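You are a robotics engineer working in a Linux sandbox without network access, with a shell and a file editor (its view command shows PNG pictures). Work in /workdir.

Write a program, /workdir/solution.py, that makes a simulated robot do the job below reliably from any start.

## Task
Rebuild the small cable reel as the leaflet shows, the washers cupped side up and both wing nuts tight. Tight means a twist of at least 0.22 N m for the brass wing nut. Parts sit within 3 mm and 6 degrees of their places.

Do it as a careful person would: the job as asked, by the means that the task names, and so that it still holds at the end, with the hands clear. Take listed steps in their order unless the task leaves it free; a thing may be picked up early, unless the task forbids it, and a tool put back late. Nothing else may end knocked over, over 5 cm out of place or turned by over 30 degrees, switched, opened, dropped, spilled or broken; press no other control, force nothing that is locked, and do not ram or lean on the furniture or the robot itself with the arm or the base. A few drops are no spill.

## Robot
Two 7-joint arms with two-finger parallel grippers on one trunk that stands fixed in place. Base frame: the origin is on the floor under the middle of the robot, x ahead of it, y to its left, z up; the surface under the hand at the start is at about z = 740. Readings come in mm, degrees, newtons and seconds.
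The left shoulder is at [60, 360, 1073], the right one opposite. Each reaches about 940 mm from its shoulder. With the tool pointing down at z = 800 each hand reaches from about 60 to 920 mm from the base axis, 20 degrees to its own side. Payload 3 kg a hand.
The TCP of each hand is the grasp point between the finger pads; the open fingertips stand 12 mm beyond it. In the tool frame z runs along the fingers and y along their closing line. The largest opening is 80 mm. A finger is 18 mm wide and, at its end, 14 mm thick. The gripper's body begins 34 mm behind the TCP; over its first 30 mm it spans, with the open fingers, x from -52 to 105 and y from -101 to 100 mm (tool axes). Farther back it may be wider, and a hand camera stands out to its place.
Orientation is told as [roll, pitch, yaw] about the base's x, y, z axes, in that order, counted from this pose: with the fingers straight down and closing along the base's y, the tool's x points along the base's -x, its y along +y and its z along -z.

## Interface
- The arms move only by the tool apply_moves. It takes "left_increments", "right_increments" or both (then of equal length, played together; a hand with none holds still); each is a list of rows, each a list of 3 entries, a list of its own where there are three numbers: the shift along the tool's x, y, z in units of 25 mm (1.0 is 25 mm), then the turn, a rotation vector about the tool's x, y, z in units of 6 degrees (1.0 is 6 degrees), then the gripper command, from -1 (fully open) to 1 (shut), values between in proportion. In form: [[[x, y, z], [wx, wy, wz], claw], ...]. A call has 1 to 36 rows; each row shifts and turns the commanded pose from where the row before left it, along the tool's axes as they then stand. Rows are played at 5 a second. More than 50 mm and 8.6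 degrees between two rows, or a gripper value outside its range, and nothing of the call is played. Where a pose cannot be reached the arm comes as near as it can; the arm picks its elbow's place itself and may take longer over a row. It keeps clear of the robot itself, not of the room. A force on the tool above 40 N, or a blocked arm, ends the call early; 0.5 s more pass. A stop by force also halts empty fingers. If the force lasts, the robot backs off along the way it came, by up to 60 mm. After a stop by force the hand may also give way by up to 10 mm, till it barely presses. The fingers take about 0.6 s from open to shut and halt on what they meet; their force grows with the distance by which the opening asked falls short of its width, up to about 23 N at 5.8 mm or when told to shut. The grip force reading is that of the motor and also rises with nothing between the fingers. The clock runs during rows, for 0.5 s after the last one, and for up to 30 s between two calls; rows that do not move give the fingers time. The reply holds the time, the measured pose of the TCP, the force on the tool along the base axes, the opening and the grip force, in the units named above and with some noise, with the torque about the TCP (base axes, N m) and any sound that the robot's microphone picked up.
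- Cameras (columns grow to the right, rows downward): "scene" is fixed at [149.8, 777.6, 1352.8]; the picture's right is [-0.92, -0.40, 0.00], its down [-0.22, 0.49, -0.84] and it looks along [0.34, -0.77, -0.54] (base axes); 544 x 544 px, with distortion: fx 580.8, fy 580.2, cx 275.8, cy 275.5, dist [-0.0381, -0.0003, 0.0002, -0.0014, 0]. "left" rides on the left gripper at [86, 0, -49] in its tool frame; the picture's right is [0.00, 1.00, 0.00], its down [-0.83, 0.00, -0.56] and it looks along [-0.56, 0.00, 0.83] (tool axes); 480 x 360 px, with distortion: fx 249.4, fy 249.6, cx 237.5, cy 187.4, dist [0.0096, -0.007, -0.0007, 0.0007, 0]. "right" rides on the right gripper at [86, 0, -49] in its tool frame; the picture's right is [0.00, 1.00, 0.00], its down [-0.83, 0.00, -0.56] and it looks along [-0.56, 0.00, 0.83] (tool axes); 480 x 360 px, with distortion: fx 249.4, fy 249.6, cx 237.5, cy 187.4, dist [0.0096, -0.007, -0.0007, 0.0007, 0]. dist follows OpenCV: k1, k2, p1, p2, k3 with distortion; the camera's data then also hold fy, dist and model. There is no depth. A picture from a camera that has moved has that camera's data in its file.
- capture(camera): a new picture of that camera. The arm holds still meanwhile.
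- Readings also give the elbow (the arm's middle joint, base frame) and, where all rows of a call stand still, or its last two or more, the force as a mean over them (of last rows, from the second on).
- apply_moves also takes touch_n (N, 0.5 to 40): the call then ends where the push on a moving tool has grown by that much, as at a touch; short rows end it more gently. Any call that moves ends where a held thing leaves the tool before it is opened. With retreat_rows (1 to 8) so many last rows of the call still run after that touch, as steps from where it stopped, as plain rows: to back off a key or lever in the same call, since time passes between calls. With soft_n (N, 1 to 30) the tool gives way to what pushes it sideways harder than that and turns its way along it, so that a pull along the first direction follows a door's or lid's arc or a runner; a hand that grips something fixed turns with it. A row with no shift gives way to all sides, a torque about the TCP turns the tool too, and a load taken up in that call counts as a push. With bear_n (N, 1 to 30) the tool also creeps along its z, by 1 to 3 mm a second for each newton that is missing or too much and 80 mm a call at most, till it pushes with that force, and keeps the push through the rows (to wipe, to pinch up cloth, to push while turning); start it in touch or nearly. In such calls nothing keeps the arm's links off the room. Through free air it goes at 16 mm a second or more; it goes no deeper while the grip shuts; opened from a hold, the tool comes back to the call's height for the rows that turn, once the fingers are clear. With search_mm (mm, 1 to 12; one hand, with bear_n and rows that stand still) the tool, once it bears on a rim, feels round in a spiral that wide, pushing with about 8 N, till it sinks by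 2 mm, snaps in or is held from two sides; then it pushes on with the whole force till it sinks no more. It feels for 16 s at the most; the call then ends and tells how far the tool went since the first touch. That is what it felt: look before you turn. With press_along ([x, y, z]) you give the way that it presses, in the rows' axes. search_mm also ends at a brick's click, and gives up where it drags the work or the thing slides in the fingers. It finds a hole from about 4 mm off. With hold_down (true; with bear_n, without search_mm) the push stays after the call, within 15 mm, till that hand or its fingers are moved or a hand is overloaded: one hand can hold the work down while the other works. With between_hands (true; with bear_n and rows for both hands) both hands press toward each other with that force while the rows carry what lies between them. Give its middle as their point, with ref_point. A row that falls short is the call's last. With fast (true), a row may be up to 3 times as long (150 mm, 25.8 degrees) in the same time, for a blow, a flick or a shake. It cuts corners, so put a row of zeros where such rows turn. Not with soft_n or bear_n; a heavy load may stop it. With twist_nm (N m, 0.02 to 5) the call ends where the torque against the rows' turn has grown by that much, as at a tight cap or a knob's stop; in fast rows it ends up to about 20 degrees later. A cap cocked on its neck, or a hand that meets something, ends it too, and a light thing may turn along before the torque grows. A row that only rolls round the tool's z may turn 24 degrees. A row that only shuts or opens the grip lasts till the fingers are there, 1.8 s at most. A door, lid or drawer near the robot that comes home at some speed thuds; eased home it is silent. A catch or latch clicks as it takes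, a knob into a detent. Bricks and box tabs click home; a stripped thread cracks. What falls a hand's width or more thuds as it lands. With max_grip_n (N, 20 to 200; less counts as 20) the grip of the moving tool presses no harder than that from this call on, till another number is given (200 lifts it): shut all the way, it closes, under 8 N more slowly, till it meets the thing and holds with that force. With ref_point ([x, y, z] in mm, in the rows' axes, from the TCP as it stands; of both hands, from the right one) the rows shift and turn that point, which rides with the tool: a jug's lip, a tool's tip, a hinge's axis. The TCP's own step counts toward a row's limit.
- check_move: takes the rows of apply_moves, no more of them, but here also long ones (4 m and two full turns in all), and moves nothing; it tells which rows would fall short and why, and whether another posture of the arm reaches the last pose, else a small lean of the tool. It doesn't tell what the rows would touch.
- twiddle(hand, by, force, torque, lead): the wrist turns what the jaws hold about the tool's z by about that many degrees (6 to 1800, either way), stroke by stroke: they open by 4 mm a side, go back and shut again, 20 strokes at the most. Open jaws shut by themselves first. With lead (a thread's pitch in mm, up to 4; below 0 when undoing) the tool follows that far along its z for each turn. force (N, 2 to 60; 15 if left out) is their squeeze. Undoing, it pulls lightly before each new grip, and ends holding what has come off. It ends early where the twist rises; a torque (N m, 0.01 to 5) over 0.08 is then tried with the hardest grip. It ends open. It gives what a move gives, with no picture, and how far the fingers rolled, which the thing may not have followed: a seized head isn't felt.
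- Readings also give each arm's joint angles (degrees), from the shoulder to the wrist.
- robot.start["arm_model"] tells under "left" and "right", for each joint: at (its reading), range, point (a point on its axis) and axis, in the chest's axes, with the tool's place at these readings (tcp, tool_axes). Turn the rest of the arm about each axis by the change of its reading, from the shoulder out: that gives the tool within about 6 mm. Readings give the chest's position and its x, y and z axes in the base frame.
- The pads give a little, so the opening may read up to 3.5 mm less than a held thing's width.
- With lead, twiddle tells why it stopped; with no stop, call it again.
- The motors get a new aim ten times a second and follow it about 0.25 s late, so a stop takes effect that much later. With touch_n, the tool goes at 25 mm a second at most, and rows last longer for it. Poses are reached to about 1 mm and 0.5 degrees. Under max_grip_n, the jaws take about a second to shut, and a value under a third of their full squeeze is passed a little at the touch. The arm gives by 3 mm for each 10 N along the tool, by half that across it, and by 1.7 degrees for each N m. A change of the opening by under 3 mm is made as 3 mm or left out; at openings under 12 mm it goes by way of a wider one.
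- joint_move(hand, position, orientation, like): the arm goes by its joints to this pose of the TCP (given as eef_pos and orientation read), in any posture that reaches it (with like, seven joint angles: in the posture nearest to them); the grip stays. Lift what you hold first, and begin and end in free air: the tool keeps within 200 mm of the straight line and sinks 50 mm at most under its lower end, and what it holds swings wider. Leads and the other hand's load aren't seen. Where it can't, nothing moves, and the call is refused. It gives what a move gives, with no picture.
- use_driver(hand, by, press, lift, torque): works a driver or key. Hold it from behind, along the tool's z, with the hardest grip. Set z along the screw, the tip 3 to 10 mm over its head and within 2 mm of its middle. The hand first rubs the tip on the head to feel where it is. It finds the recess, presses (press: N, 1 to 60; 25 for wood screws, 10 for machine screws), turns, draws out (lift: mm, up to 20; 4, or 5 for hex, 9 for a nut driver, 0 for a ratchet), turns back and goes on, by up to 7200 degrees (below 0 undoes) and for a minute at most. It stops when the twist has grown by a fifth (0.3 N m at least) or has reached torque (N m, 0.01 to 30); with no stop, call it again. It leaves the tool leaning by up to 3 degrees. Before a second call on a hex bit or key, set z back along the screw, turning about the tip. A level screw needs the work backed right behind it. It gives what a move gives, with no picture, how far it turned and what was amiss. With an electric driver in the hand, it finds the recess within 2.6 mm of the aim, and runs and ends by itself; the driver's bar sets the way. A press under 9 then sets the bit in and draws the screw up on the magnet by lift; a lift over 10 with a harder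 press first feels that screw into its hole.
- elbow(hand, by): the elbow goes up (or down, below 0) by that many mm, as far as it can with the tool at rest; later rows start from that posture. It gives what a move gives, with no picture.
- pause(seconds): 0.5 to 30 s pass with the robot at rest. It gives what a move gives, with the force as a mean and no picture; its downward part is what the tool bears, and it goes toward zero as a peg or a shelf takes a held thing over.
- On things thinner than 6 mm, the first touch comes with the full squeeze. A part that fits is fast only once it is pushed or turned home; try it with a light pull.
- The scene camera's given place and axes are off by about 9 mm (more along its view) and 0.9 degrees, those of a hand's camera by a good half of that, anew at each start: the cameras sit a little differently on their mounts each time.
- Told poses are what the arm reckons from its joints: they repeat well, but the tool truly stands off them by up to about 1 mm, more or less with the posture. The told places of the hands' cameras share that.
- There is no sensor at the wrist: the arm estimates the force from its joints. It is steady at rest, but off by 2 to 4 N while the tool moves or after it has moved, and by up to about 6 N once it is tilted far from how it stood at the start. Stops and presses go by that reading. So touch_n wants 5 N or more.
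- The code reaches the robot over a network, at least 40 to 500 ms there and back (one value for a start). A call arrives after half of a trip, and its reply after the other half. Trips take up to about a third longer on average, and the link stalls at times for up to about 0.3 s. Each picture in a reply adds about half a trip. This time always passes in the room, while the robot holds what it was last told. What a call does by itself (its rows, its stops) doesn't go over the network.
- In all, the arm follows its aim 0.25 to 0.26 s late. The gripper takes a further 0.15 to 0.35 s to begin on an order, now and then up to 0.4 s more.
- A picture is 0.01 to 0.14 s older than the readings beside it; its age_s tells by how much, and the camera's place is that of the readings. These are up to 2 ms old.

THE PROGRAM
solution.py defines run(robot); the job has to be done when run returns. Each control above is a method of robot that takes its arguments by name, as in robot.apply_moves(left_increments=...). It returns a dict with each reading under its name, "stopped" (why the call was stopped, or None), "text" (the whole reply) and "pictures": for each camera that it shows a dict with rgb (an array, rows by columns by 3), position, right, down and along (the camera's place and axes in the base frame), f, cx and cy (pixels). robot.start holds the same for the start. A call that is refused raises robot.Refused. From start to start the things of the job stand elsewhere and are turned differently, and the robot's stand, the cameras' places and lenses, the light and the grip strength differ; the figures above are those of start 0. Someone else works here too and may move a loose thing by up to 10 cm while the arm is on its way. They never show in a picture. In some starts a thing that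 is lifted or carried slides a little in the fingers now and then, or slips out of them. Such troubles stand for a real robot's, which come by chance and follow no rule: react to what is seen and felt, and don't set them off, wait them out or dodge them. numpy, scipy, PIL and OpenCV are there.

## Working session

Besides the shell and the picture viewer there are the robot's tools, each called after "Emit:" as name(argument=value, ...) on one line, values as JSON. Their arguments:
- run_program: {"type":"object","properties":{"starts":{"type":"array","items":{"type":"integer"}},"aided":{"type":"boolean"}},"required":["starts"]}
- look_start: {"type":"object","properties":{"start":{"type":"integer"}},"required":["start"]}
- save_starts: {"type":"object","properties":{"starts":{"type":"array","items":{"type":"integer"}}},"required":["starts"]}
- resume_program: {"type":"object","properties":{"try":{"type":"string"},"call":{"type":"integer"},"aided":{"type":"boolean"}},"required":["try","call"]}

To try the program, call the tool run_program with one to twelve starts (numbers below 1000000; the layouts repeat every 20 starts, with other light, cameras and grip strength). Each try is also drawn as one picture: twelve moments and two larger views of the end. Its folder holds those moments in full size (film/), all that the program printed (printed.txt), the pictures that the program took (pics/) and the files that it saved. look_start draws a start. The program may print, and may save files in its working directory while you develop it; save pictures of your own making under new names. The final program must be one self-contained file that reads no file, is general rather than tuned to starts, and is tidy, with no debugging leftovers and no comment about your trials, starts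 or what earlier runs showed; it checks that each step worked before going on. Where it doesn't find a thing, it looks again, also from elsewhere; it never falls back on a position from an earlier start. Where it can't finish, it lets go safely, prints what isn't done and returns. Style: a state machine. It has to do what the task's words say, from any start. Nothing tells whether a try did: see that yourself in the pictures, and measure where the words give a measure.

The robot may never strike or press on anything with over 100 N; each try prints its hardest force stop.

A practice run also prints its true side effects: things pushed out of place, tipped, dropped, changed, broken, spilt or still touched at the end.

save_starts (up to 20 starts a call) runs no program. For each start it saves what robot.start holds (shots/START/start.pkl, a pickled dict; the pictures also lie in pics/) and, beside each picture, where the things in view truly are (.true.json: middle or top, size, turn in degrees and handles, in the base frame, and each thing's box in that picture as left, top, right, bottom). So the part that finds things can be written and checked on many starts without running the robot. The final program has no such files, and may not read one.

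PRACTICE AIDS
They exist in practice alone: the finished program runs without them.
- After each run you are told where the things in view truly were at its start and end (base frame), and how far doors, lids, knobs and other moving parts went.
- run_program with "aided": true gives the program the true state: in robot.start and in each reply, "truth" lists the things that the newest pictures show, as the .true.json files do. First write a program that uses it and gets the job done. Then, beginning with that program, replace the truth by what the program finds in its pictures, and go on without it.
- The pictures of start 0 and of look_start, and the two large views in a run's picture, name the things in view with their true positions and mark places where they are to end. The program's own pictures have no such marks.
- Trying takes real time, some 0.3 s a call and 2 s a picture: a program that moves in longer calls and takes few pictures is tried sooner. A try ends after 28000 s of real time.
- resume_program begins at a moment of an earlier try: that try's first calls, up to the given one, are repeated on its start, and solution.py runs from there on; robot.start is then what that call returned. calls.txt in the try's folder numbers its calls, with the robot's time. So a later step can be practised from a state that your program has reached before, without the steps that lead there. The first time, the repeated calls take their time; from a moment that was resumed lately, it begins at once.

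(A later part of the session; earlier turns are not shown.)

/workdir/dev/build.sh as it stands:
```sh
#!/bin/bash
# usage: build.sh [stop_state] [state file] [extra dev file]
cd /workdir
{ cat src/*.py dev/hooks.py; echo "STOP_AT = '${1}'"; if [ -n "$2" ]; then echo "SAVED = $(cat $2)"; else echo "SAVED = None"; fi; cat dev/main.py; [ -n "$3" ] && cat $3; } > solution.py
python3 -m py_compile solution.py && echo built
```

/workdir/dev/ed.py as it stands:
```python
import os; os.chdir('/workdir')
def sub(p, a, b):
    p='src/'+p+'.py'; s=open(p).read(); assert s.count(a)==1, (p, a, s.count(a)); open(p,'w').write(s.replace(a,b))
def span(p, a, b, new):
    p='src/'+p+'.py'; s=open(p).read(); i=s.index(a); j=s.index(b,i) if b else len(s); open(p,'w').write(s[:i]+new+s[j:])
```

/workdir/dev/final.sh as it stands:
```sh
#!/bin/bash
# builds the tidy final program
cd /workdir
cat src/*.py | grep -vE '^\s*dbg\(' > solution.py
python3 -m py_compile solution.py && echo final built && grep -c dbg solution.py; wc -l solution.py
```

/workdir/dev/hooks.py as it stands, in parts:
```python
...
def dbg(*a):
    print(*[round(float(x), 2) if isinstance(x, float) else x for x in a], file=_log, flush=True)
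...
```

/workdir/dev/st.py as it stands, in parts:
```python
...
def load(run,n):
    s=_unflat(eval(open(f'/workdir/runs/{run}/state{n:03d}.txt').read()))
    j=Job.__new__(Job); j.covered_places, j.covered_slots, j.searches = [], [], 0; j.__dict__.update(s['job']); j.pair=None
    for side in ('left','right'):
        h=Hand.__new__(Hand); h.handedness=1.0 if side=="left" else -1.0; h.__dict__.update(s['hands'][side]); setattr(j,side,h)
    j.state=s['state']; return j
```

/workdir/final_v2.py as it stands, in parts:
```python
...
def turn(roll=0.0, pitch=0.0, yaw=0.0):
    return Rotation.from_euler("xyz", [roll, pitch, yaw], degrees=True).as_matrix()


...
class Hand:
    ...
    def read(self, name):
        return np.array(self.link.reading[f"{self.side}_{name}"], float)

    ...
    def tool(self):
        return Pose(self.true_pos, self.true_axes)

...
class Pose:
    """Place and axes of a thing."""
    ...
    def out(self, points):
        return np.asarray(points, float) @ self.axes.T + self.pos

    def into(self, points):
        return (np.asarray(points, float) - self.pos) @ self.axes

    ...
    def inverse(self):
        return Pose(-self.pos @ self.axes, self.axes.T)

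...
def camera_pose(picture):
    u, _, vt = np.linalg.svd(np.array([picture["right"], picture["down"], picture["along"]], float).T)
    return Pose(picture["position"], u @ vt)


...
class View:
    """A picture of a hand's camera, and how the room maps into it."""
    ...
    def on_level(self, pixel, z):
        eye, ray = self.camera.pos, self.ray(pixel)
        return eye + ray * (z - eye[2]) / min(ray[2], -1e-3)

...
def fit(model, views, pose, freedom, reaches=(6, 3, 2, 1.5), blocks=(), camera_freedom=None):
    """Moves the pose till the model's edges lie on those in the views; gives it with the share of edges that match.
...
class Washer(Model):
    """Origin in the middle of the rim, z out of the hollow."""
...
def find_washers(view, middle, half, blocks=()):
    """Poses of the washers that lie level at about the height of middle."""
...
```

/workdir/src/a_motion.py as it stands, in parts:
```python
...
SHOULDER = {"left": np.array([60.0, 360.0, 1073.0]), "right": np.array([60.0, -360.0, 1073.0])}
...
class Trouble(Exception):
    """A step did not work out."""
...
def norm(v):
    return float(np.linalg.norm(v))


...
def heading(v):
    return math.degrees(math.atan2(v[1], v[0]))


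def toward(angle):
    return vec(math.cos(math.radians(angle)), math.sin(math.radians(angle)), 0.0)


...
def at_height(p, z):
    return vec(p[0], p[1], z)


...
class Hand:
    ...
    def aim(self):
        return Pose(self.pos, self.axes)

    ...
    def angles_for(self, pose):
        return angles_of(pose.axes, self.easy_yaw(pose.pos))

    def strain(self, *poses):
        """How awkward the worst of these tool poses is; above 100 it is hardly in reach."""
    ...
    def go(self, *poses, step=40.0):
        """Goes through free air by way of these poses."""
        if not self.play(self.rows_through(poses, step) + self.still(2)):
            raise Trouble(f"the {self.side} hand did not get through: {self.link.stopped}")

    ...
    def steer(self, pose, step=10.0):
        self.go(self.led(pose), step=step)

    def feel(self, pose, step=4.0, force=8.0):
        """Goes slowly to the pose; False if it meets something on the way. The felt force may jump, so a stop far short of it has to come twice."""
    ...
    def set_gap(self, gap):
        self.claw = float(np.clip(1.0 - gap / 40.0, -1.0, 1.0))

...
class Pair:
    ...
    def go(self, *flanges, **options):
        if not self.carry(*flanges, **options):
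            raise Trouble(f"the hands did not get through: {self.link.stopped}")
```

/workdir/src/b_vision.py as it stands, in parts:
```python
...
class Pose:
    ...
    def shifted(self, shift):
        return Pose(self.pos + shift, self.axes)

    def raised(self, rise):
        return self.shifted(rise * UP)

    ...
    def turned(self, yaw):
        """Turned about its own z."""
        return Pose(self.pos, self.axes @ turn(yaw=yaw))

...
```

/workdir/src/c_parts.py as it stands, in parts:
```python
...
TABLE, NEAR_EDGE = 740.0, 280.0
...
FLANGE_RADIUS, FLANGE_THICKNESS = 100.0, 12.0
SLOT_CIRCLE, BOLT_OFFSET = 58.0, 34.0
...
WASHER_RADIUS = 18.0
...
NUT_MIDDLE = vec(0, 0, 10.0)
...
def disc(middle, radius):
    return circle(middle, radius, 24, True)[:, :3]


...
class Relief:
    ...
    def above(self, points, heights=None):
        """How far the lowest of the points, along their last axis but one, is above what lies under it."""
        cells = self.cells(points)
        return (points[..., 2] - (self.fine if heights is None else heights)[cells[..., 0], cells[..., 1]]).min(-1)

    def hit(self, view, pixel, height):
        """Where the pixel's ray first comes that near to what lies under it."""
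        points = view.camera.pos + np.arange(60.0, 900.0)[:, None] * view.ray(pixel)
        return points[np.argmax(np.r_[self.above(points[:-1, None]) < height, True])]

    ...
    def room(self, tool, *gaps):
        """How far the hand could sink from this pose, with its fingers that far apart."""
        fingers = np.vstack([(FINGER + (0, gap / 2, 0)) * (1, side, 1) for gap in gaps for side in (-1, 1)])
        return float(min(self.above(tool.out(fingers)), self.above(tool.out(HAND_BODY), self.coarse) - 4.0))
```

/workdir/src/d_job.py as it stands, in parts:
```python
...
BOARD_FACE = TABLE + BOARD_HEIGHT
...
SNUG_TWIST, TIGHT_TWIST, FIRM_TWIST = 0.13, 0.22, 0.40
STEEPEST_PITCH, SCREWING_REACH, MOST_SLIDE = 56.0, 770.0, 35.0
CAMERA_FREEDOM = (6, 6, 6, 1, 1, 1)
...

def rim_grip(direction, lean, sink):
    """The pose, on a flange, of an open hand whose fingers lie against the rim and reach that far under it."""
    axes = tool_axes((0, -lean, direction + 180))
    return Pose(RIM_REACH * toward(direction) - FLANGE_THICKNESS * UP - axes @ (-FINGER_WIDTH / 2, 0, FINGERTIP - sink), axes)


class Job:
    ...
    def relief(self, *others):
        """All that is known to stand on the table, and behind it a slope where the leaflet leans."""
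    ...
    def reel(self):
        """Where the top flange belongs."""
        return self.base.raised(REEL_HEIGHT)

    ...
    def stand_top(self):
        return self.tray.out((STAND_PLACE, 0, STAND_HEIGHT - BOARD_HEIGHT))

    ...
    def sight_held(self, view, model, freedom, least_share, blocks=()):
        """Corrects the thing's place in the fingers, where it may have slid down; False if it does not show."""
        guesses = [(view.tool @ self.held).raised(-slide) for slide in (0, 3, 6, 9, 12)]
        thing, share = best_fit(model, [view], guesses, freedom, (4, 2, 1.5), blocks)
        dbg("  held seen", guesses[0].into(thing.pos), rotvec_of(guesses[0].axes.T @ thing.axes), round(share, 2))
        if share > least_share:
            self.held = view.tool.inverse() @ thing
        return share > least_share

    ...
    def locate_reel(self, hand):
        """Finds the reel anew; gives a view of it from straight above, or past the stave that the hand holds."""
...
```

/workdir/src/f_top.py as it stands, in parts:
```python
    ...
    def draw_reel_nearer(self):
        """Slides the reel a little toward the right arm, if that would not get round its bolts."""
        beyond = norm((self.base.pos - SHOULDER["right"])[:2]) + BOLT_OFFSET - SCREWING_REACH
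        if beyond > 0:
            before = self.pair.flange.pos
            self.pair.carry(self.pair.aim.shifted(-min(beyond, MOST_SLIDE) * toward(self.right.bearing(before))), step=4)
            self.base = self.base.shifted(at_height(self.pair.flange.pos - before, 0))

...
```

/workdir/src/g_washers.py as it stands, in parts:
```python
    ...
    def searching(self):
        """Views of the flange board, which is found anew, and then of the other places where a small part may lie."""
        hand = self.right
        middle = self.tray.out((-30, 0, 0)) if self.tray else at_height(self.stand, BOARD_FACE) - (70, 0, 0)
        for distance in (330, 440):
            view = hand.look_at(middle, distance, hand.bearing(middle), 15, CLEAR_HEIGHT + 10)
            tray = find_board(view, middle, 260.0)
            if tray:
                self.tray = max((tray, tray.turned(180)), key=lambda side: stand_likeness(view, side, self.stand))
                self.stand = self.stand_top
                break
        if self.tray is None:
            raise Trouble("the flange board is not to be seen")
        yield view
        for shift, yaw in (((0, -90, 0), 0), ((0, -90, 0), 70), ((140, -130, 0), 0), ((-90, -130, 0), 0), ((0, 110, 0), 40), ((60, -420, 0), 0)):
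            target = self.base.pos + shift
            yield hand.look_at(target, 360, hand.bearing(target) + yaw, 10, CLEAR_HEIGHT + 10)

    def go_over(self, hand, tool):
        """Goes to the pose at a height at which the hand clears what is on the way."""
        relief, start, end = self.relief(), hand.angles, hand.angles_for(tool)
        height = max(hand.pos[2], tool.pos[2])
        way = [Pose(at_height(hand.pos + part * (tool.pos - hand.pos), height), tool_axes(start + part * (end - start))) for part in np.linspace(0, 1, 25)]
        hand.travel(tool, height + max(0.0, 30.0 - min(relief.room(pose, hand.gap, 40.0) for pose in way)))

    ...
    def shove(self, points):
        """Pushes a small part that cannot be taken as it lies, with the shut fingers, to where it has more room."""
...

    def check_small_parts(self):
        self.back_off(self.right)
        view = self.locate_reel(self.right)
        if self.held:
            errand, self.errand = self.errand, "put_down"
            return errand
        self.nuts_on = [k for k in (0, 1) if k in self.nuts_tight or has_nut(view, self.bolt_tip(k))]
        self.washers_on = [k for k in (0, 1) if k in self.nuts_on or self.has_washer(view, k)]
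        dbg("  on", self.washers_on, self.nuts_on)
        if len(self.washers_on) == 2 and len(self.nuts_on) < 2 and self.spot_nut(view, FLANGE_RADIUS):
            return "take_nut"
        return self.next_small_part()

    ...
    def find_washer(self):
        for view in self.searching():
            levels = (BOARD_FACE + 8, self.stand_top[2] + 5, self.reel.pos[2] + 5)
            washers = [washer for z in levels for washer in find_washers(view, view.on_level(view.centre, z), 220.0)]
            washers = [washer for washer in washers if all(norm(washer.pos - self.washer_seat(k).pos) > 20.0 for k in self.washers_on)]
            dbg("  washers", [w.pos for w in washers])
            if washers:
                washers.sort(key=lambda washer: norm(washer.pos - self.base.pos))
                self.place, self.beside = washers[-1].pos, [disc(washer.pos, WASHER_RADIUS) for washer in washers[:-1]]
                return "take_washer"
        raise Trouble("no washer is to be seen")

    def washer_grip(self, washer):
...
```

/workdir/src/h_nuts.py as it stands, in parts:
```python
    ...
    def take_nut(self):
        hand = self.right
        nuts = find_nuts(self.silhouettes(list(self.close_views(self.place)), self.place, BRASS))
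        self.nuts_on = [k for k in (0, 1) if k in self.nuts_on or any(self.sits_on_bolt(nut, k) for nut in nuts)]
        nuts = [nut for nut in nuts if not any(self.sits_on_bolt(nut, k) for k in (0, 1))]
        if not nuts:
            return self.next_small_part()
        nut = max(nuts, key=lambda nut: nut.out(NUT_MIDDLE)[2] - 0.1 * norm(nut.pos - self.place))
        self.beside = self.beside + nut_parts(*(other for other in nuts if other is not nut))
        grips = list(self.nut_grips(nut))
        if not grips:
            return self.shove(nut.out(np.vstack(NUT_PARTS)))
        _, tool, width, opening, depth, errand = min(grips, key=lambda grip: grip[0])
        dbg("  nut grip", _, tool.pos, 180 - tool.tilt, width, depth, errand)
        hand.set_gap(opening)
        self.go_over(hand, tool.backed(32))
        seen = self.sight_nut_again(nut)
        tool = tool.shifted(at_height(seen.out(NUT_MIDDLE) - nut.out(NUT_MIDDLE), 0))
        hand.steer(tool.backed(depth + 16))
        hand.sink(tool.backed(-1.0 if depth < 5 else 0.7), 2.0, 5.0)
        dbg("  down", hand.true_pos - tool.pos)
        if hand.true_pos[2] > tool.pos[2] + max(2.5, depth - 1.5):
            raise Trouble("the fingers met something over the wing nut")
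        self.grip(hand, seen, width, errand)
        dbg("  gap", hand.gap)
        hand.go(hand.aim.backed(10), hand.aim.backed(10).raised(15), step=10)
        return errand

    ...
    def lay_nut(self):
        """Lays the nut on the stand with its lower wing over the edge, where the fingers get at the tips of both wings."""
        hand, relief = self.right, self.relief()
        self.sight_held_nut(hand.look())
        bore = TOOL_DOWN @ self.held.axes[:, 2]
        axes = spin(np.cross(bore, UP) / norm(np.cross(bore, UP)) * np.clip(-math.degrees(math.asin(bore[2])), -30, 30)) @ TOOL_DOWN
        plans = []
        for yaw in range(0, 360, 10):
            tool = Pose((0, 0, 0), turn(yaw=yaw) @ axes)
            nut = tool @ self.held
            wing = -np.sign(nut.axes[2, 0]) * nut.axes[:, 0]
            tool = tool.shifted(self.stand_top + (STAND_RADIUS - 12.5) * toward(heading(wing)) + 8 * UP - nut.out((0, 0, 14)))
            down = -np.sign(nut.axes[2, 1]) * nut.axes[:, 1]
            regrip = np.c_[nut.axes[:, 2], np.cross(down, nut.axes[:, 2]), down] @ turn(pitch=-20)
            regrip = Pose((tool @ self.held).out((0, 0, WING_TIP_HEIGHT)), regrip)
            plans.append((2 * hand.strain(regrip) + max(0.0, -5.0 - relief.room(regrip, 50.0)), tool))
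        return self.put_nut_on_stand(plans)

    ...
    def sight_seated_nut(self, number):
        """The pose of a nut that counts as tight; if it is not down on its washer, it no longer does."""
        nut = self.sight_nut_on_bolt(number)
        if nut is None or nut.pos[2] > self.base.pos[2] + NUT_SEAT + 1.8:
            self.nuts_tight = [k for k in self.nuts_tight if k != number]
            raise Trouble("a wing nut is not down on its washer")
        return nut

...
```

View /workdir/m.png

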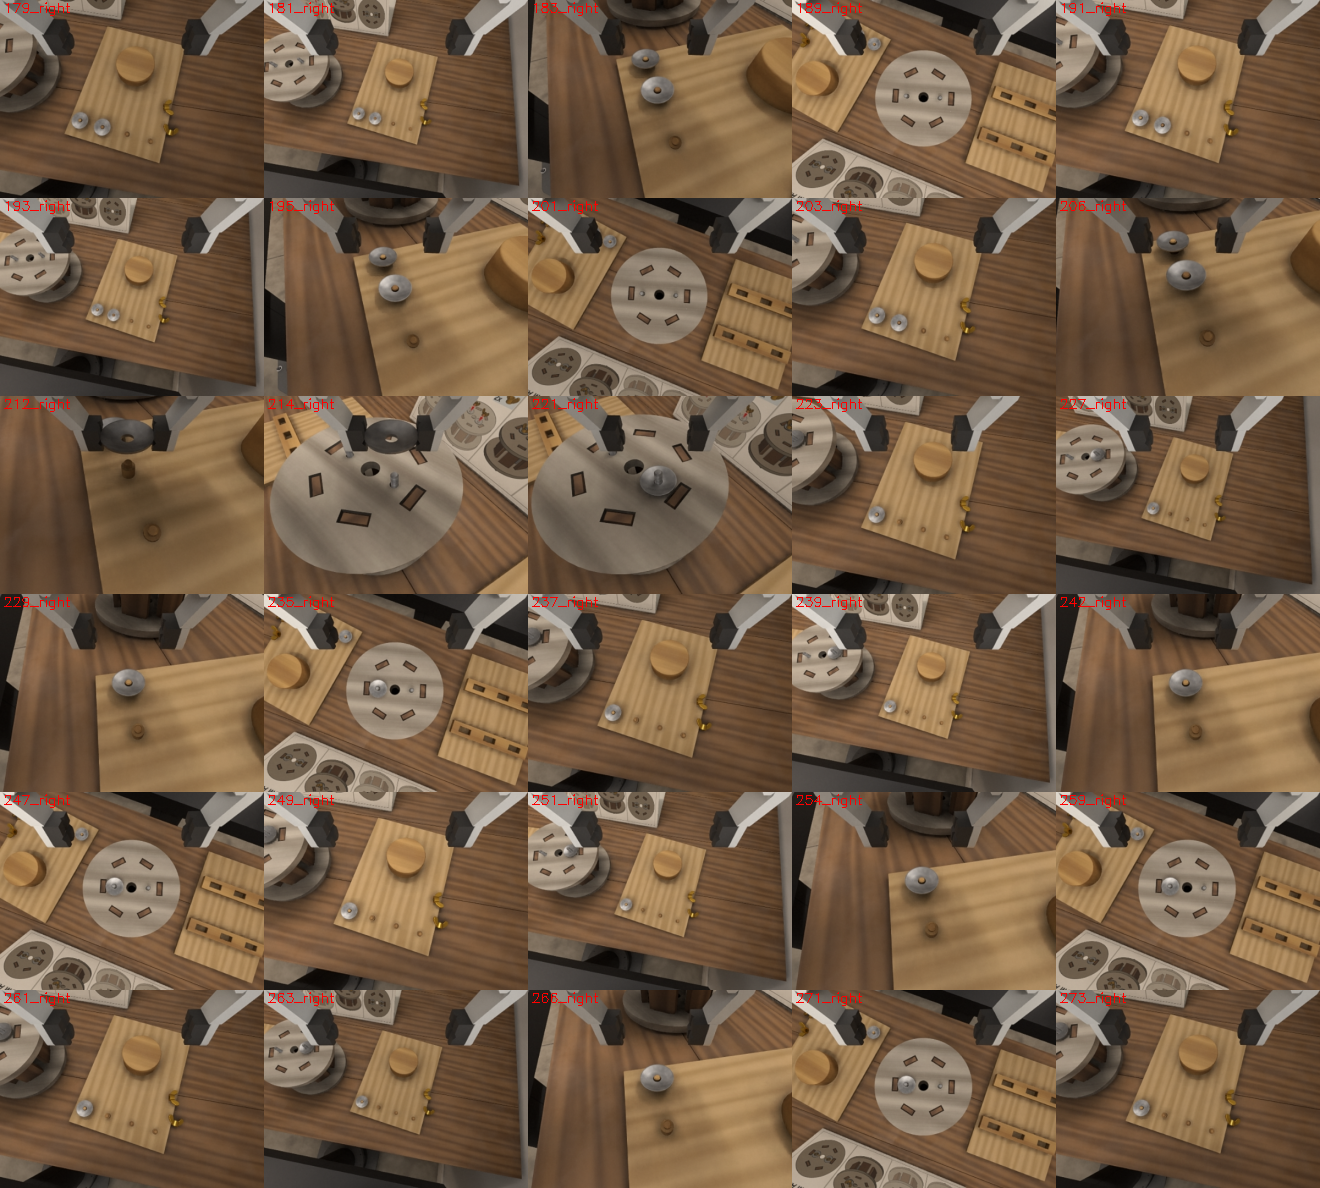

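View /workdir/m2.png

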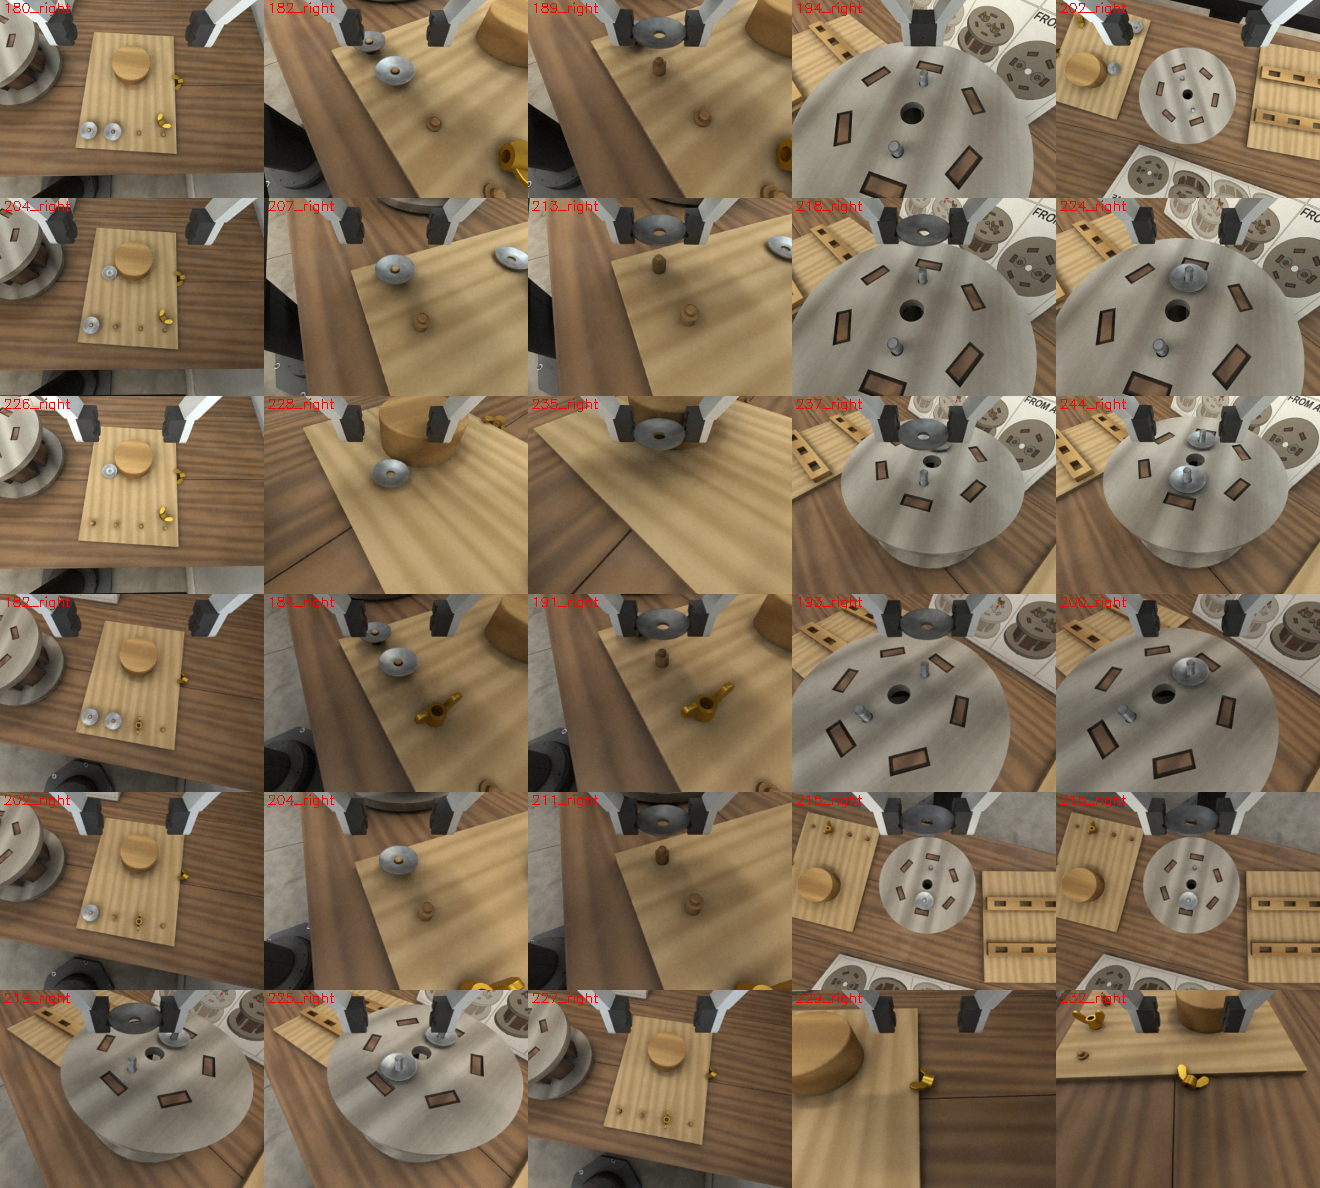

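```bash
cd /workdir; cat dev/off.py | head -30; cat > dev/w2.py <<'EOF'
import json, pickle, glob, sys
exec(open('final_v2.py').read())
np.set_printoptions(precision=2, suppress=True)
d = pickle.load(open(sorted(glob.glob('runs/060_start103/v2*.pkl'))[3], 'rb'))
class H: pass
def pv(run, n, gap=80.0):
    f = f'runs/{run}/pics/{n:03d}_right'
    pic = json.load(open(f + '.json')); pic['rgb'] = cv2.imread(f + '.png')[..., ::-1]
    h = H(); h.mount = Pose(*d['mount']); h.camera_fix = np.zeros(6); h.colour_cast = np.zeros(3, np.float32); h.gap = gap
    h.true_pos = (camera_pose(pic) @ h.mount.inverse()).pos
    return View(pic, h)
if __name__ == '__main__':
    for n in (179, 181, 193, 227, 239, 251, 273):
        v = pv('062_start115', n)
        print(n, [(z, [w.pos for w in find_washers(v, v.on_level(v.centre, z), 220.0)]) for z in (757, 789, 854)])
    for n in (183, 195, 206, 229, 242, 254, 266, 275):
        print(n, pv('062_start115', n).tool.pos)
    for n in (191, 193, 211, 216, 219):
        v = pv('059_start103', n, 35.0)
        res = [fit(Washer(), [v], Pose(v.tool.out((x, 0, z)), v.tool.axes @ turn(roll=180)), (2, 2, 2, 4, 4, 0), (4, 2, 1.5)) for x in (-2, 0, 2) for z in (0, 2, 4, 6, 8)]
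        print(n, np.array([s for _, s in res]), v.tool.into(max(res, key=lambda r: r[1])[0].pos))
EOF
python3 dev/w2.py
```

```text
import glob, pickle, json, re, sys, time, os
dbg = lambda *a: None
exec(compile(''.join(open(_f).read() for _f in sorted(glob.glob('/workdir/src/*.py'))), 'src', 'exec'))
np.set_printoptions(precision=2, suppress=True, linewidth=200)
class FakeHand:
    def __init__(s, run, side):
        s.side = side; s.camera_fix = np.zeros(6); s.gap = 80; s.colour_cast = np.zeros(3, np.float32)
        s.mount = Pose(CAMERA_PLACE, np.array([[0, 1, 0], [-.827, 0, -.562], [-.562, 0, .827]]).T)
        s.mount.axes = camera_pose(dict(position=[0,0,0], right=s.mount.axes[:,0], down=s.mount.axes[:,1], along=s.mount.axes[:,2])).axes
        s.mount.pos = vec(85.5, 0, -48.6)
_hands = {}
def lv(run, n):
    d = pickle.load(open(f'/workdir/runs/{run}/v{n:03d}.pkl', 'rb'))
    h = _hands.setdefault((run, d['side']), FakeHand(run, d['side'])); h.gap = d['reading'][d['side'] + '_finger_gap']
    if d.get('fix') is not None: h.camera_fix = d['fix'].copy(); h.mount = Pose(*d['mount'])
    if d.get("cast") is not None: h.colour_cast = d["cast"]
    h.true_pos = np.array(d['reading'][d['side'] + '_eef_pos'])
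    v = View(d['pic'], h); v.reading = d['reading']; v.raw = d['pic']['rgb']; return v
def tr(start, name):
    return [t for t in json.load(open(f'/workdir/shots/{start % 20}/pics/000_scene.true.json'))['things'] if name in t['name']]
def draw(v, items, sc=2.0, crop=None):
    im = cv2.resize(v.raw[..., ::-1], None, fx=sc, fy=sc, interpolation=cv2.INTER_CUBIC)
    allq = []
    for model, pose, col in items:
        P = pose.out(model.outline(pose.into(v.camera.pos))[:, :3]) if hasattr(model, 'outline') else pose.out(model)
        for q in v.project(P[v.sees(P)]):
            allq.append(q); cv2.circle(im, tuple(int(round(x)) for x in ((q + .5) * sc - .5) * 16), 12, col, -1, cv2.LINE_AA, 4)
    if crop and allq:
        c = (np.mean(allq, 0) * sc).astype(int); im = cv2.copyMakeBorder(im, crop, crop, crop, crop, 0)[c[1]:c[1] + 2 * crop, c[0]:c[0] + 2 * crop]
    return np.ascontiguousarray(im[::-1, ::-1])
179 [(757, [array([ 355.97, -197.44,  760.29]), array([ 349.29, -249.24,  760.63])]), (789, []), (854, [])]
181 [(757, [array([ 356.13, -197.05,  758.81]), array([ 349.26, -248.98,  758.85])]), (789, [array([ 354.49, -205.37,  786.78]), array([ 348.02, -253.66,  786.69])]), (854, [])]
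193 [(757, [array([ 355.61, -197.03,  758.62]), array([ 348.97, -248.9 ,  758.92])]), (789, [array([ 346.77, -252.9 ,  786.54]), array([ 352.82, -204.63,  786.68])]), (854, [])]
227 [(757, [array([ 356.22, -196.95,  758.71])]), (789, [array([ 354.19, -204.9 ,  786.68])]), (854, [])]
239 [(757, [array([ 356.12, -197.31,  758.71])]), (789, [array([ 353.65, -204.83,  786.51])]), (854, [])]
251 [(757, [array([ 355.85, -197.21,  758.91])]), (789, [array([ 353.54, -204.41,  786.64])]), (854, [])]
273 [(757, [array([ 356.06, -197.54,  760.26])]), (789, []), (854, [])]
183 [ 351.64 -257.78  831.41]
195 [ 350.21 -256.54  830.83]
206 [ 352.79 -252.97  804.78]
229 [ 359.31 -207.62  830.08]
242 [ 358.51 -206.41  829.83]
254 [ 358.45 -206.63  828.8 ]
266 [ 359.01 -207.14  828.86]
275 [ 383.04 -300.54 1096.  ]
191 [0.56 0.79 0.   0.   0.   0.81 0.76 0.   0.   0.   0.81 0.   0.   0.
 0.  ] [ 0.   -0.55  0.78]
193 [0.59 0.91 0.   0.   0.   0.88 0.88 0.   0.   0.   0.81 0.   0.   0.
 0.  ] [-2.04 -0.81  2.01]
211 [0.5  0.56 0.   0.   0.   0.68 0.   0.   0.   0.   0.38 0.   0.   0.
 0.  ] [-0.58 -1.19  0.  ]
216 [0.65 0.65 0.   0.   0.   0.65 0.   0.   0.   0.   0.5  0.   0.   0.
 0.  ] [-2.03 -0.82  0.95]
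219 [0.94 0.94 0.   0.   0.   0.88 0.   0.   0.   0.   0.76 0.   0.   0.
 0.  ] [-2.1  -0.83  0.89]
```

```bash
cd /workdir; python3 - <<'EOF'
exec(open('dev/ed.py').read())
sub('d_job', "for slide in (0, 3, 6, 9, 12)]", "for slide in sorted(np.arange(-3.0, 12.5, 1.5), key=abs)]")
sub('d_job', "where it may have slid down; False", "where it may have slid; False")
sub('c_parts', '''    def hit(self, view, pixel, height):''', '''    def bears(self, points):
        """Whether a thing with these points is about as high as if it lay on something, or on a peg."""
        return -5.0 < np.median(self.above(points[:, None])) < 21.0

    def hit(self, view, pixel, height):''')
sub('g_washers', '''            washers = [washer for z in levels for washer in find_washers(view, view.on_level(view.centre, z), 220.0)]
''', '''            washers = [washer for z in levels for washer in find_washers(view, view.on_level(view.centre, z), 220.0)]
            washers = [washer for washer in washers if relief.bears(disc(washer.pos, WASHER_RADIUS))]
''')
sub('g_washers', "            levels = (BOARD_FACE + 8, self.stand_top[2] + 5, self.reel.pos[2] + 5)\n", "            relief, levels = self.relief(), (BOARD_FACE + 8, self.stand_top[2] + 5, self.reel.pos[2] + 5)\n")
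sub('g_washers', '''    def check_small_parts(self):''', '''    def is_under_rim(self, p):
        """Whether a part lies so near to the reel that the hand cannot get down to it."""
        return p[2] < self.stand_top[2] and norm((p - self.base.pos)[:2]) < FLANGE_RADIUS + RIM_ROOM

    def way_from(self, p):
        """Where to slide the reel so that the hand gets room at p."""
        def cost(way):
            end = self.base.pos + way
            crowding = max(0.0, FLANGE_RADIUS + RIM_ROOM + 12.0 - norm((p - end)[:2]))
            overlaps = [FLANGE_RADIUS - norm(np.maximum(np.abs(board.into(end)[:2]) - (150.0, 110.0), 0.0)) for board in (self.rack, self.tray)]
            overlaps += [NEAR_EDGE + FLANGE_RADIUS - end[0], end[0] + FLANGE_RADIUS + 30.0 - self.leaflet_foot, beyond_screwing(end)]
            return crowding + 2.0 * np.maximum(overlaps, 0.0).sum() + 0.2 * norm((end - self.home)[:2])

        return min((length * toward(angle) for length in (20.0, 35.0, 50.0, 65.0) for angle in range(0, 360, 15)), key=cost)

    def slide_reel(self, way):
        """Pushes the reel that way by the rim of its top flange, with the open fingers."""
        hand, back = self.right, -8.0 * way / norm(way)
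        tool = Pose(self.reel.pos) @ rim_grip(heading(-way), 0, -4.0)
        tool = min((tool, tool.turned(180)), key=lambda tool: hand.strain(tool, tool.shifted(way)))
        dbg("  slide", way, tool.pos, hand.angles_for(tool))
        hand.set_gap(80)
        self.go_over(hand, tool.shifted(back).raised(30))
        hand.steer(tool.shifted(back).raised(15))
        if not hand.feel(tool.shifted(back), 3.0):
            raise Trouble("the fingers met something beside the reel")
        hand.feel(tool.shifted(way), 4.0, 20.0)
        self.base = self.base.shifted(at_height(hand.true_pos - tool.pos, 0))
        hand.go(hand.aim.shifted(back), hand.aim.shifted(back).raised(30))
        return "check_small_parts"

    def check_small_parts(self):''')
sub('g_washers', '''        hand = self.right
        tool, _ = self.washer_grip(Pose(self.place))''', '''        if self.is_under_rim(self.place):
            return self.slide_reel(self.way_from(self.place))
        hand = self.right
        tool, _ = self.washer_grip(Pose(self.place))''')
sub('h_nuts', '''        if not grips:
            return self.shove(''', '''        if not grips and self.is_under_rim(nut.out(NUT_MIDDLE)):
            return self.slide_reel(self.way_from(nut.out(NUT_MIDDLE)))
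        if not grips:
            return self.shove(''')
sub('h_nuts', '''        """Lays the nut on the stand with its lower wing over the edge, where the fingers get at the tips of both wings."""''',
'''        """Lays the nut on the stand with its lower wing over the edge, where the fingers get at the tips of both wings.

        It may tumble off there, so the side toward the reel is avoided.
        """''')
sub('h_nuts', '''            plans.append((2 * hand.strain(regrip) + max(0.0, -5.0 - relief.room(regrip, 50.0)), tool))''',
'''            reelward = max(0.0, toward(heading(wing)) @ toward(heading(self.base.pos - self.stand_top)))
            plans.append((2 * hand.strain(regrip) + max(0.0, -5.0 - relief.room(regrip, 50.0)) + 15.0 * reelward, tool))''')
sub('h_nuts', '''        self.locate_reel(self.right)
        for number in (0, 1):
            self.sight_seated_nut(number)''', '''        self.locate_reel(self.right)
        stray = at_height(self.base.pos - self.home, 0)
        if norm(stray) > MOST_SLIDE + 8.0:
            return self.slide_reel((MOST_SLIDE - 5.0 - norm(stray)) * toward(heading(stray)))
        for number in (0, 1):
            self.sight_seated_nut(number)''')
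sub('d_job', "STEEPEST_PITCH, SCREWING_REACH, MOST_SLIDE = 56.0, 770.0, 35.0", "STEEPEST_PITCH, SCREWING_REACH, MOST_SLIDE, RIM_ROOM = 56.0, 770.0, 35.0, 62.0")
sub('d_job', '''def rim_grip(direction, lean, sink):''', '''def beyond_screwing(p):
    """By how much a reel at p is too far away for the right arm to get round its bolts."""
    return norm((p - SHOULDER["right"])[:2]) + BOLT_OFFSET - SCREWING_REACH


def rim_grip(direction, lean, sink):''')
sub('f_top', '''beyond = norm((self.base.pos - SHOULDER["right"])[:2]) + BOLT_OFFSET - SCREWING_REACH''', "beyond = beyond_screwing(self.base.pos)")
EOF
dev/final.sh; python3 dev/unused.py
(echo "INJECT_STATES = {'set_washer': 0.35, 'set_nut': 0.9}"; cat dev/slip.py) > /tmp/inj.py; dev/build.sh run_down "" /tmp/inj.py
```

```text
final built
0
2505 solution.py
undefined set()
def run
arg outline eye
arg outline eye
arg outline eye
self-attrs never set set()
longest 172
built
```

Emit:
run_program(starts=[113,115,103,116,114,110], aided=true)

```text
start 113: the program ran to its end; ended at 628 s after 344 calls; force stops 0; side effects: none; picture: runs/063_start113/film.png
truly, at the start (base frame, mm): bolted reel flange middle [541.0, 10.0, 803.0], turned -174.0 degrees; reel stave middle [504.0, 387.0, 801.0], turned -3.0 degrees; reel stave middle [501.0, 319.0, 801.0], turned -3.0 degrees; reel stave middle [498.0, 251.0, 801.0], turned -3.0 degrees; reel stave middle [624.0, 382.0, 801.0], turned -3.0 degrees; reel stave middle [621.0, 314.0, 801.0], turned -3.0 degrees; reel stave middle [618.0, 246.0, 801.0], turned -3.0 degrees; loose reel flange middle [578.0, -236.0, 790.0], turned -85.0 degrees; cupped washer middle [414.0, -167.0, 761.0], turned -85.0 degrees; cupped washer middle [419.0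, -219.0, 761.0], turned -85.0 degrees; brass wing nut middle [423.0, -275.0, 762.0], turned 5.0 degrees; brass wing nut middle [428.0, -329.0, 762.0], turned 5.0 degrees; flange board middle [533.0, -240.0, 762.0], turned -85.0 degrees; stave board middle [561.0, 317.0, 750.0], turned -93.0 degrees; leaflet middle [820.0, -41.0, 873.0], turned -86.0 degrees
truly, at the end (base frame, mm): bolted reel flange middle [541.0, 43.0, 803.0], turned -175.0 degrees; reel stave middle [517.0, -9.0, 797.0], turned -115.0 degrees; reel stave middle [508.0, 91.0, 797.0], turned -55.0 degrees; reel stave middle [599.0, 49.0, 797.0], turned -175.0 degrees; reel stave middle [575.0, -4.0, 797.0], turned -55.0 degrees; reel stave middle [483.0, 38.0, 797.0], turned 5.0 degrees; reel stave middle [566.0, 96.0, 797.0], turned -115.0 degrees; loose reel flange middle [542.0, 44.0, 843.0], turned -175.0 degrees; cupped washer middle [507.0, 41.0, 851.0], turned -49.0 degrees; cupped washer middle [575.0, 47.0, 851.0], turned -99.0 degrees; brass wing nut middle [575.0, 46.0, 869.0], turned 8.0 degrees; brass wing nut middle [428.0, -329.0, 762.0], turned 5.0 degrees; leaflet middle [820.0, -41.0, 873.0], turned -86.0 degrees; stave board middle [561.0, 317.0, 750.0], turned -93.0 degrees; flange board middle [533.0, -240.0, 762.0], turned -85.0 degrees
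TROUBLE take_stave 90 the left hand did not get through: stopped in row 4 (left hand): the held thing 
TROUBLE set_washer 177 the right hand did not get through: injected slip
TROUBLE set_washer 259 the part does not slip into its place
TROUBLE set_washer 264 the washer is not to be seen in the fingers
TROUBLE set_nut 314 the right hand did not get through: injected slip
END run_down

start 115: the program ran to its end; ended at 732 s after 370 calls; force stops 0; side effects: none; picture: runs/063_start115/film.png
truly, at the start (base frame, mm): bolted reel flange middle [454.0, -19.0, 803.0], turned 108.0 degrees; reel stave middle [364.0, 325.0, 801.0], turned 1.0 degrees; reel stave middle [364.0, 257.0, 801.0], turned 1.0 degrees; reel stave middle [365.0, 189.0, 801.0], turned 1.0 degrees; reel stave middle [484.0, 326.0, 801.0], turned 1.0 degrees; reel stave middle [484.0, 258.0, 801.0], turned 1.0 degrees; reel stave middle [485.0, 190.0, 801.0], turned 1.0 degrees; loose reel flange middle [506.0, -303.0, 790.0], turned -97.0 degrees; cupped washer middle [361.0, -201.0, 761.0], turned -97.0 degrees; cupped washer middle [354.0, -253.0, 761.0], turned -97.0 degrees; brass wing nut middle [418.0, -393.0, 757.0], turned 8.0 degrees; flange board middle [461.0, -297.0, 762.0], turned -97.0 degrees; leaflet middle [755.0, -31.0, 873.0], turned -91.0 degrees; stave board middle [424.0, 258.0, 750.0], turned -89.0 degrees
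truly, at the end (base frame, mm): bolted reel flange middle [465.0, 28.0, 803.0], turned 108.0 degrees; reel stave middle [426.0, -15.0, 797.0], turned 48.0 degrees; reel stave middle [447.0, 84.0, 797.0], turned -72.0 degrees; reel stave middle [522.0, 17.0, 797.0], turned 168.0 degrees; reel stave middle [408.0, 40.0, 797.0], turned -12.0 degrees; reel stave middle [503.0, 72.0, 797.0], turned -132.0 degrees; reel stave middle [483.0, -27.0, 797.0], turned -72.0 degrees; loose reel flange middle [465.0, 29.0, 843.0], turned -72.0 degrees; cupped washer middle [454.0, 60.0, 851.0], turned -112.0 degrees; cupped washer middle [475.0, -4.0, 851.0], turned -106.0 degrees; brass wing nut middle [476.0, -4.0, 869.0], turned 13.0 degrees; brass wing nut middle [442.0, -143.0, 748.0], turned 10.0 degrees; leaflet middle [755.0, -31.0, 873.0], turned -91.0 degrees; stave board middle [424.0, 258.0, 750.0], turned -89.0 degrees; flange board middle [461.0, -297.0, 762.0], turned -97.0 degrees
TROUBLE set_nut 232 the right hand did not get through: injected slip
TROUBLE set_nut 269 the right hand did not get through: injected slip
END run_down

start 103: the program ran to its end; ended at 435 s after 259 calls; force stops 0; side effects: none; picture: runs/063_start103/film.png
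truly, at the start (base frame, mm): bolted reel flange middle [615.0, 16.0, 803.0], turned -177.0 degrees; reel stave middle [580.0, 351.0, 801.0], turned 13.0 degrees; reel stave middle [596.0, 285.0, 801.0], turned 13.0 degrees; reel stave middle [612.0, 219.0, 801.0], turned 13.0 degrees; reel stave middle [697.0, 379.0, 801.0], turned 13.0 degrees; reel stave middle [713.0, 313.0, 801.0], turned 13.0 degrees; reel stave middle [729.0, 247.0, 801.0], turned 13.0 degrees; loose reel flange middle [679.0, -261.0, 790.0], turned -90.0 degrees; cupped washer middle [522.0, -180.0, 761.0], turned -90.0 degrees; cupped washer middle [522.0, -232.0, 761.0], turned -90.0 degrees; brass wing nut middle [522.0, -288.0, 762.0], turned 0.0 degrees; brass wing nut middle [651.0, -377.0, 748.0], turned 158.0 degrees; stave board middle [655.0, 299.0, 750.0], turned -77.0 degrees; flange board middle [634.0, -262.0, 762.0], turned -90.0 degrees
truly, at the end (base frame, mm): bolted reel flange middle [614.0, 17.0, 803.0], turned -177.0 degrees; reel stave middle [589.0, -35.0, 797.0], turned -117.0 degrees; reel stave middle [582.0, 65.0, 797.0], turned -57.0 degrees; reel stave middle [673.0, 20.0, 797.0], turned -177.0 degrees; reel stave middle [646.0, -32.0, 797.0], turned -57.0 degrees; reel stave middle [556.0, 14.0, 797.0], turned 3.0 degrees; reel stave middle [641.0, 69.0, 797.0], turned -117.0 degrees; loose reel flange middle [614.0, 17.0, 843.0], turned -177.0 degrees; cupped washer middle [581.0, 15.0, 851.0], turned -107.0 degrees; cupped washer middle [648.0, 19.0, 851.0], turned -101.0 degrees; brass wing nut middle [648.0, 19.0, 869.0], turned 3.0 degrees; leaflet middle [947.0, 38.0, 873.0], turned -90.0 degrees; stave board middle [655.0, 299.0, 750.0], turned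 -77.0 degrees; flange board middle [635.0, -261.0, 762.0], turned -90.0 degrees
TROUBLE set_nut 234 the right hand did not get through: injected slip
END run_down

start 116: the program ran to its end; ended at 593 s after 293 calls; force stops 0; side effects: none; picture: runs/063_start116/film.png
truly, at the start (base frame, mm): bolted reel flange middle [385.0, -83.0, 803.0], turned -62.0 degrees; reel stave middle [394.0, 295.0, 801.0], turned -8.0 degrees; reel stave middle [384.0, 227.0, 801.0], turned -8.0 degrees; reel stave middle [375.0, 160.0, 801.0], turned -8.0 degrees; reel stave middle [513.0, 278.0, 801.0], turned -8.0 degrees; reel stave middle [503.0, 210.0, 801.0], turned -8.0 degrees; reel stave middle [493.0, 143.0, 801.0], turned -8.0 degrees; loose reel flange middle [510.0, -349.0, 790.0], turned -89.0 degrees; cupped washer middle [351.0, -271.0, 761.0], turned -89.0 degrees; cupped washer middle [352.0, -323.0, 761.0], turned -89.0 degrees; brass wing nut middle [349.0, -445.0, 757.0], turned 157.0 degrees; brass wing nut middle [415.0, -442.0, 757.0], turned 168.0 degrees; flange board middle [465.0, -350.0, 762.0], turned -89.0 degrees; stave board middle [444.0, 219.0, 750.0], turned -98.0 degrees; leaflet middle [733.0, -8.0, 873.0], turned -91.0 degrees
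truly, at the end (base frame, mm): bolted reel flange middle [386.0, -84.0, 803.0], turned -62.0 degrees; reel stave middle [328.0, -82.0, 797.0], turned -2.0 degrees; reel stave middle [417.0, -34.0, 797.0], turned -122.0 degrees; reel stave middle [413.0, -135.0, 797.0], turned 118.0 degrees; reel stave middle [356.0, -133.0, 797.0], turned -122.0 degrees; reel stave middle [358.0, -33.0, 797.0], turned -62.0 degrees; reel stave middle [444.0, -85.0, 797.0], turned 178.0 degrees; loose reel flange middle [386.0, -84.0, 843.0], turned -62.0 degrees; cupped washer middle [370.0, -54.0, 851.0], turned -95.0 degrees; cupped washer middle [402.0, -113.0, 851.0], turned -83.0 degrees; brass wing nut middle [347.0, -444.0, 757.0], turned 157.0 degrees; brass wing nut middle [402.0, -114.0, 869.0], turned 10.0 degrees; flange board middle [465.0, -350.0, 762.0], turned -89.0 degrees; leaflet middle [733.0, -8.0, 873.0], turned -91.0 degrees; stave board middle [444.0, 219.0, 750.0], turned -98.0 degrees
TROUBLE take_stave 27 the left hand did not get through: stopped in row 4 (left hand): the held thing 
TROUBLE set_nut 261 the right hand did not get through: injected slip
END run_down

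start 114: the program ran to its end; ended at 975 s after 424 calls; force stops 0; side effects: none; picture: runs/063_start114/film.png
truly, at the start (base frame, mm): bolted reel flange middle [620.0, -8.0, 803.0], turned -171.0 degrees; reel stave middle [560.0, 319.0, 801.0], turned 2.0 degrees; reel stave middle [563.0, 251.0, 801.0], turned 2.0 degrees; reel stave middle [566.0, 183.0, 801.0], turned 2.0 degrees; reel stave middle [680.0, 324.0, 801.0], turned 2.0 degrees; reel stave middle [683.0, 256.0, 801.0], turned 2.0 degrees; reel stave middle [686.0, 188.0, 801.0], turned 2.0 degrees; loose reel flange middle [670.0, -259.0, 790.0], turned -90.0 degrees; cupped washer middle [513.0, -178.0, 761.0], turned -90.0 degrees; cupped washer middle [513.0, -230.0, 761.0], turned -90.0 degrees; brass wing nut middle [560.0, -294.0, 757.0], turned -76.0 degrees; brass wing nut middle [513.0, -340.0, 762.0], turned 0.0 degrees; stave board middle [623.0, 254.0, 750.0], turned -88.0 degrees; flange board middle [625.0, -259.0, 762.0], turned -90.0 degrees; leaflet middle [944.0, -115.0, 873.0], turned -80.0 degrees
truly, at the end (base frame, mm): bolted reel flange middle [619.0, -6.0, 803.0], turned -170.0 degrees; reel stave middle [599.0, -60.0, 797.0], turned -110.0 degrees; reel stave middle [582.0, 39.0, 797.0], turned -50.0 degrees; reel stave middle [676.0, 4.0, 797.0], turned -170.0 degrees; reel stave middle [655.0, -50.0, 797.0], turned -50.0 degrees; reel stave middle [561.0, -15.0, 797.0], turned 9.0 degrees; reel stave middle [639.0, 49.0, 797.0], turned -110.0 degrees; loose reel flange middle [619.0, -5.0, 843.0], turned -170.0 degrees; cupped washer middle [585.0, -11.0, 851.0], turned -109.0 degrees; cupped washer middle [652.0, 0.0, 851.0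], turned -103.0 degrees; brass wing nut middle [652.0, 0.0, 869.0], turned 2.0 degrees; brass wing nut middle [513.0, -340.0, 762.0], turned 0.0 degrees; stave board middle [623.0, 254.0, 750.0], turned -88.0 degrees; flange board middle [625.0, -259.0, 762.0], turned -90.0 degrees; leaflet middle [944.0, -115.0, 873.0], turned -80.0 degrees
TROUBLE set_stave 75 the left hand did not get through: stopped in row 4 (left hand): the held thing 
TROUBLE take_stave 88 the left hand did not get through: stopped in row 4 (left hand): the held thing 
TROUBLE set_stave 109 the left hand did not get through: stopped in row 8 (left hand): the held thing 
TROUBLE set_nut 291 the right hand did not get through: injected slip
TROUBLE set_nut 364 the right hand did not get through: injected slip
END run_down

start 110: the program ran to its end; ended at 617 s after 306 calls; force stops 0; side effects: none; picture: runs/063_start110/film.png
truly, at the start (base frame, mm): bolted reel flange middle [745.0, 25.0, 803.0], turned -67.0 degrees; reel stave middle [660.0, 376.0, 801.0], turned 14.0 degrees; reel stave middle [676.0, 310.0, 801.0], turned 14.0 degrees; reel stave middle [692.0, 244.0, 801.0], turned 14.0 degrees; reel stave middle [776.0, 404.0, 801.0], turned 14.0 degrees; reel stave middle [792.0, 338.0, 801.0], turned 14.0 degrees; reel stave middle [808.0, 272.0, 801.0], turned 14.0 degrees; loose reel flange middle [777.0, -260.0, 790.0], turned -90.0 degrees; cupped washer middle [620.0, -178.0, 761.0], turned -90.0 degrees; cupped washer middle [620.0, -230.0, 761.0], turned -90.0 degrees; brass wing nut middle [711.0, -376.0, 748.0], turned -149.0 degrees; brass wing nut middle [654.0, -353.0, 757.0], turned 107.0 degrees; flange board middle [732.0, -260.0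, 762.0], turned -90.0 degrees; stave board middle [734.0, 324.0, 750.0], turned -76.0 degrees
truly, at the end (base frame, mm): bolted reel flange middle [718.0, 14.0, 803.0], turned -69.0 degrees; reel stave middle [661.0, 22.0, 797.0], turned -9.0 degrees; reel stave middle [754.0, 59.0, 797.0], turned -129.0 degrees; reel stave middle [739.0, -41.0, 797.0], turned -69.0 degrees; reel stave middle [681.0, -32.0, 797.0], turned 51.0 degrees; reel stave middle [697.0, 68.0, 797.0], turned -69.0 degrees; reel stave middle [776.0, 5.0, 797.0], turned -9.0 degrees; loose reel flange middle [718.0, 13.0, 843.0], turned -69.0 degrees; cupped washer middle [730.0, -19.0, 852.0], turned -108.0 degrees; cupped washer middle [669.0, -118.0, 742.0], turned -99.0 degrees; brass wing nut middle [711.0, -376.0, 748.0], turned -149.0 degrees; brass wing nut middle [653.0, -351.0, 757.0], turned 107.0 degrees; flange board middle [732.0, -260.0, 762.0], turned -90.0 degrees; stave board middle [734.0, 324.0, 750.0], turned -76.0 degrees
TROUBLE set_washer 187 the right hand did not get through: injected slip
TROUBLE take_washer 214 the right hand did not get through: out of reach
TROUBLE take_washer 224 the right hand did not get through: out of reach
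TROUBLE take_washer 234 the right hand did not get through: out of reach
TROUBLE take_washer 244 the right hand did not get through: out of reach
TROUBLE take_washer 254 the right hand did not get through: out of reach
TROUBLE take_washer 264 the right hand did not get through: out of reach
TROUBLE take_washer 274 the right hand did not get through: out of reach
TROUBLE take_washer 284 the right hand did not get through: out of reach
TROUBLE take_washer 294 the right hand did not get through: out of reach
END check_small_parts
Not done: 1 washer(s) to lay, 2 wing nut(s) to tighten, 1 last check to pass
```

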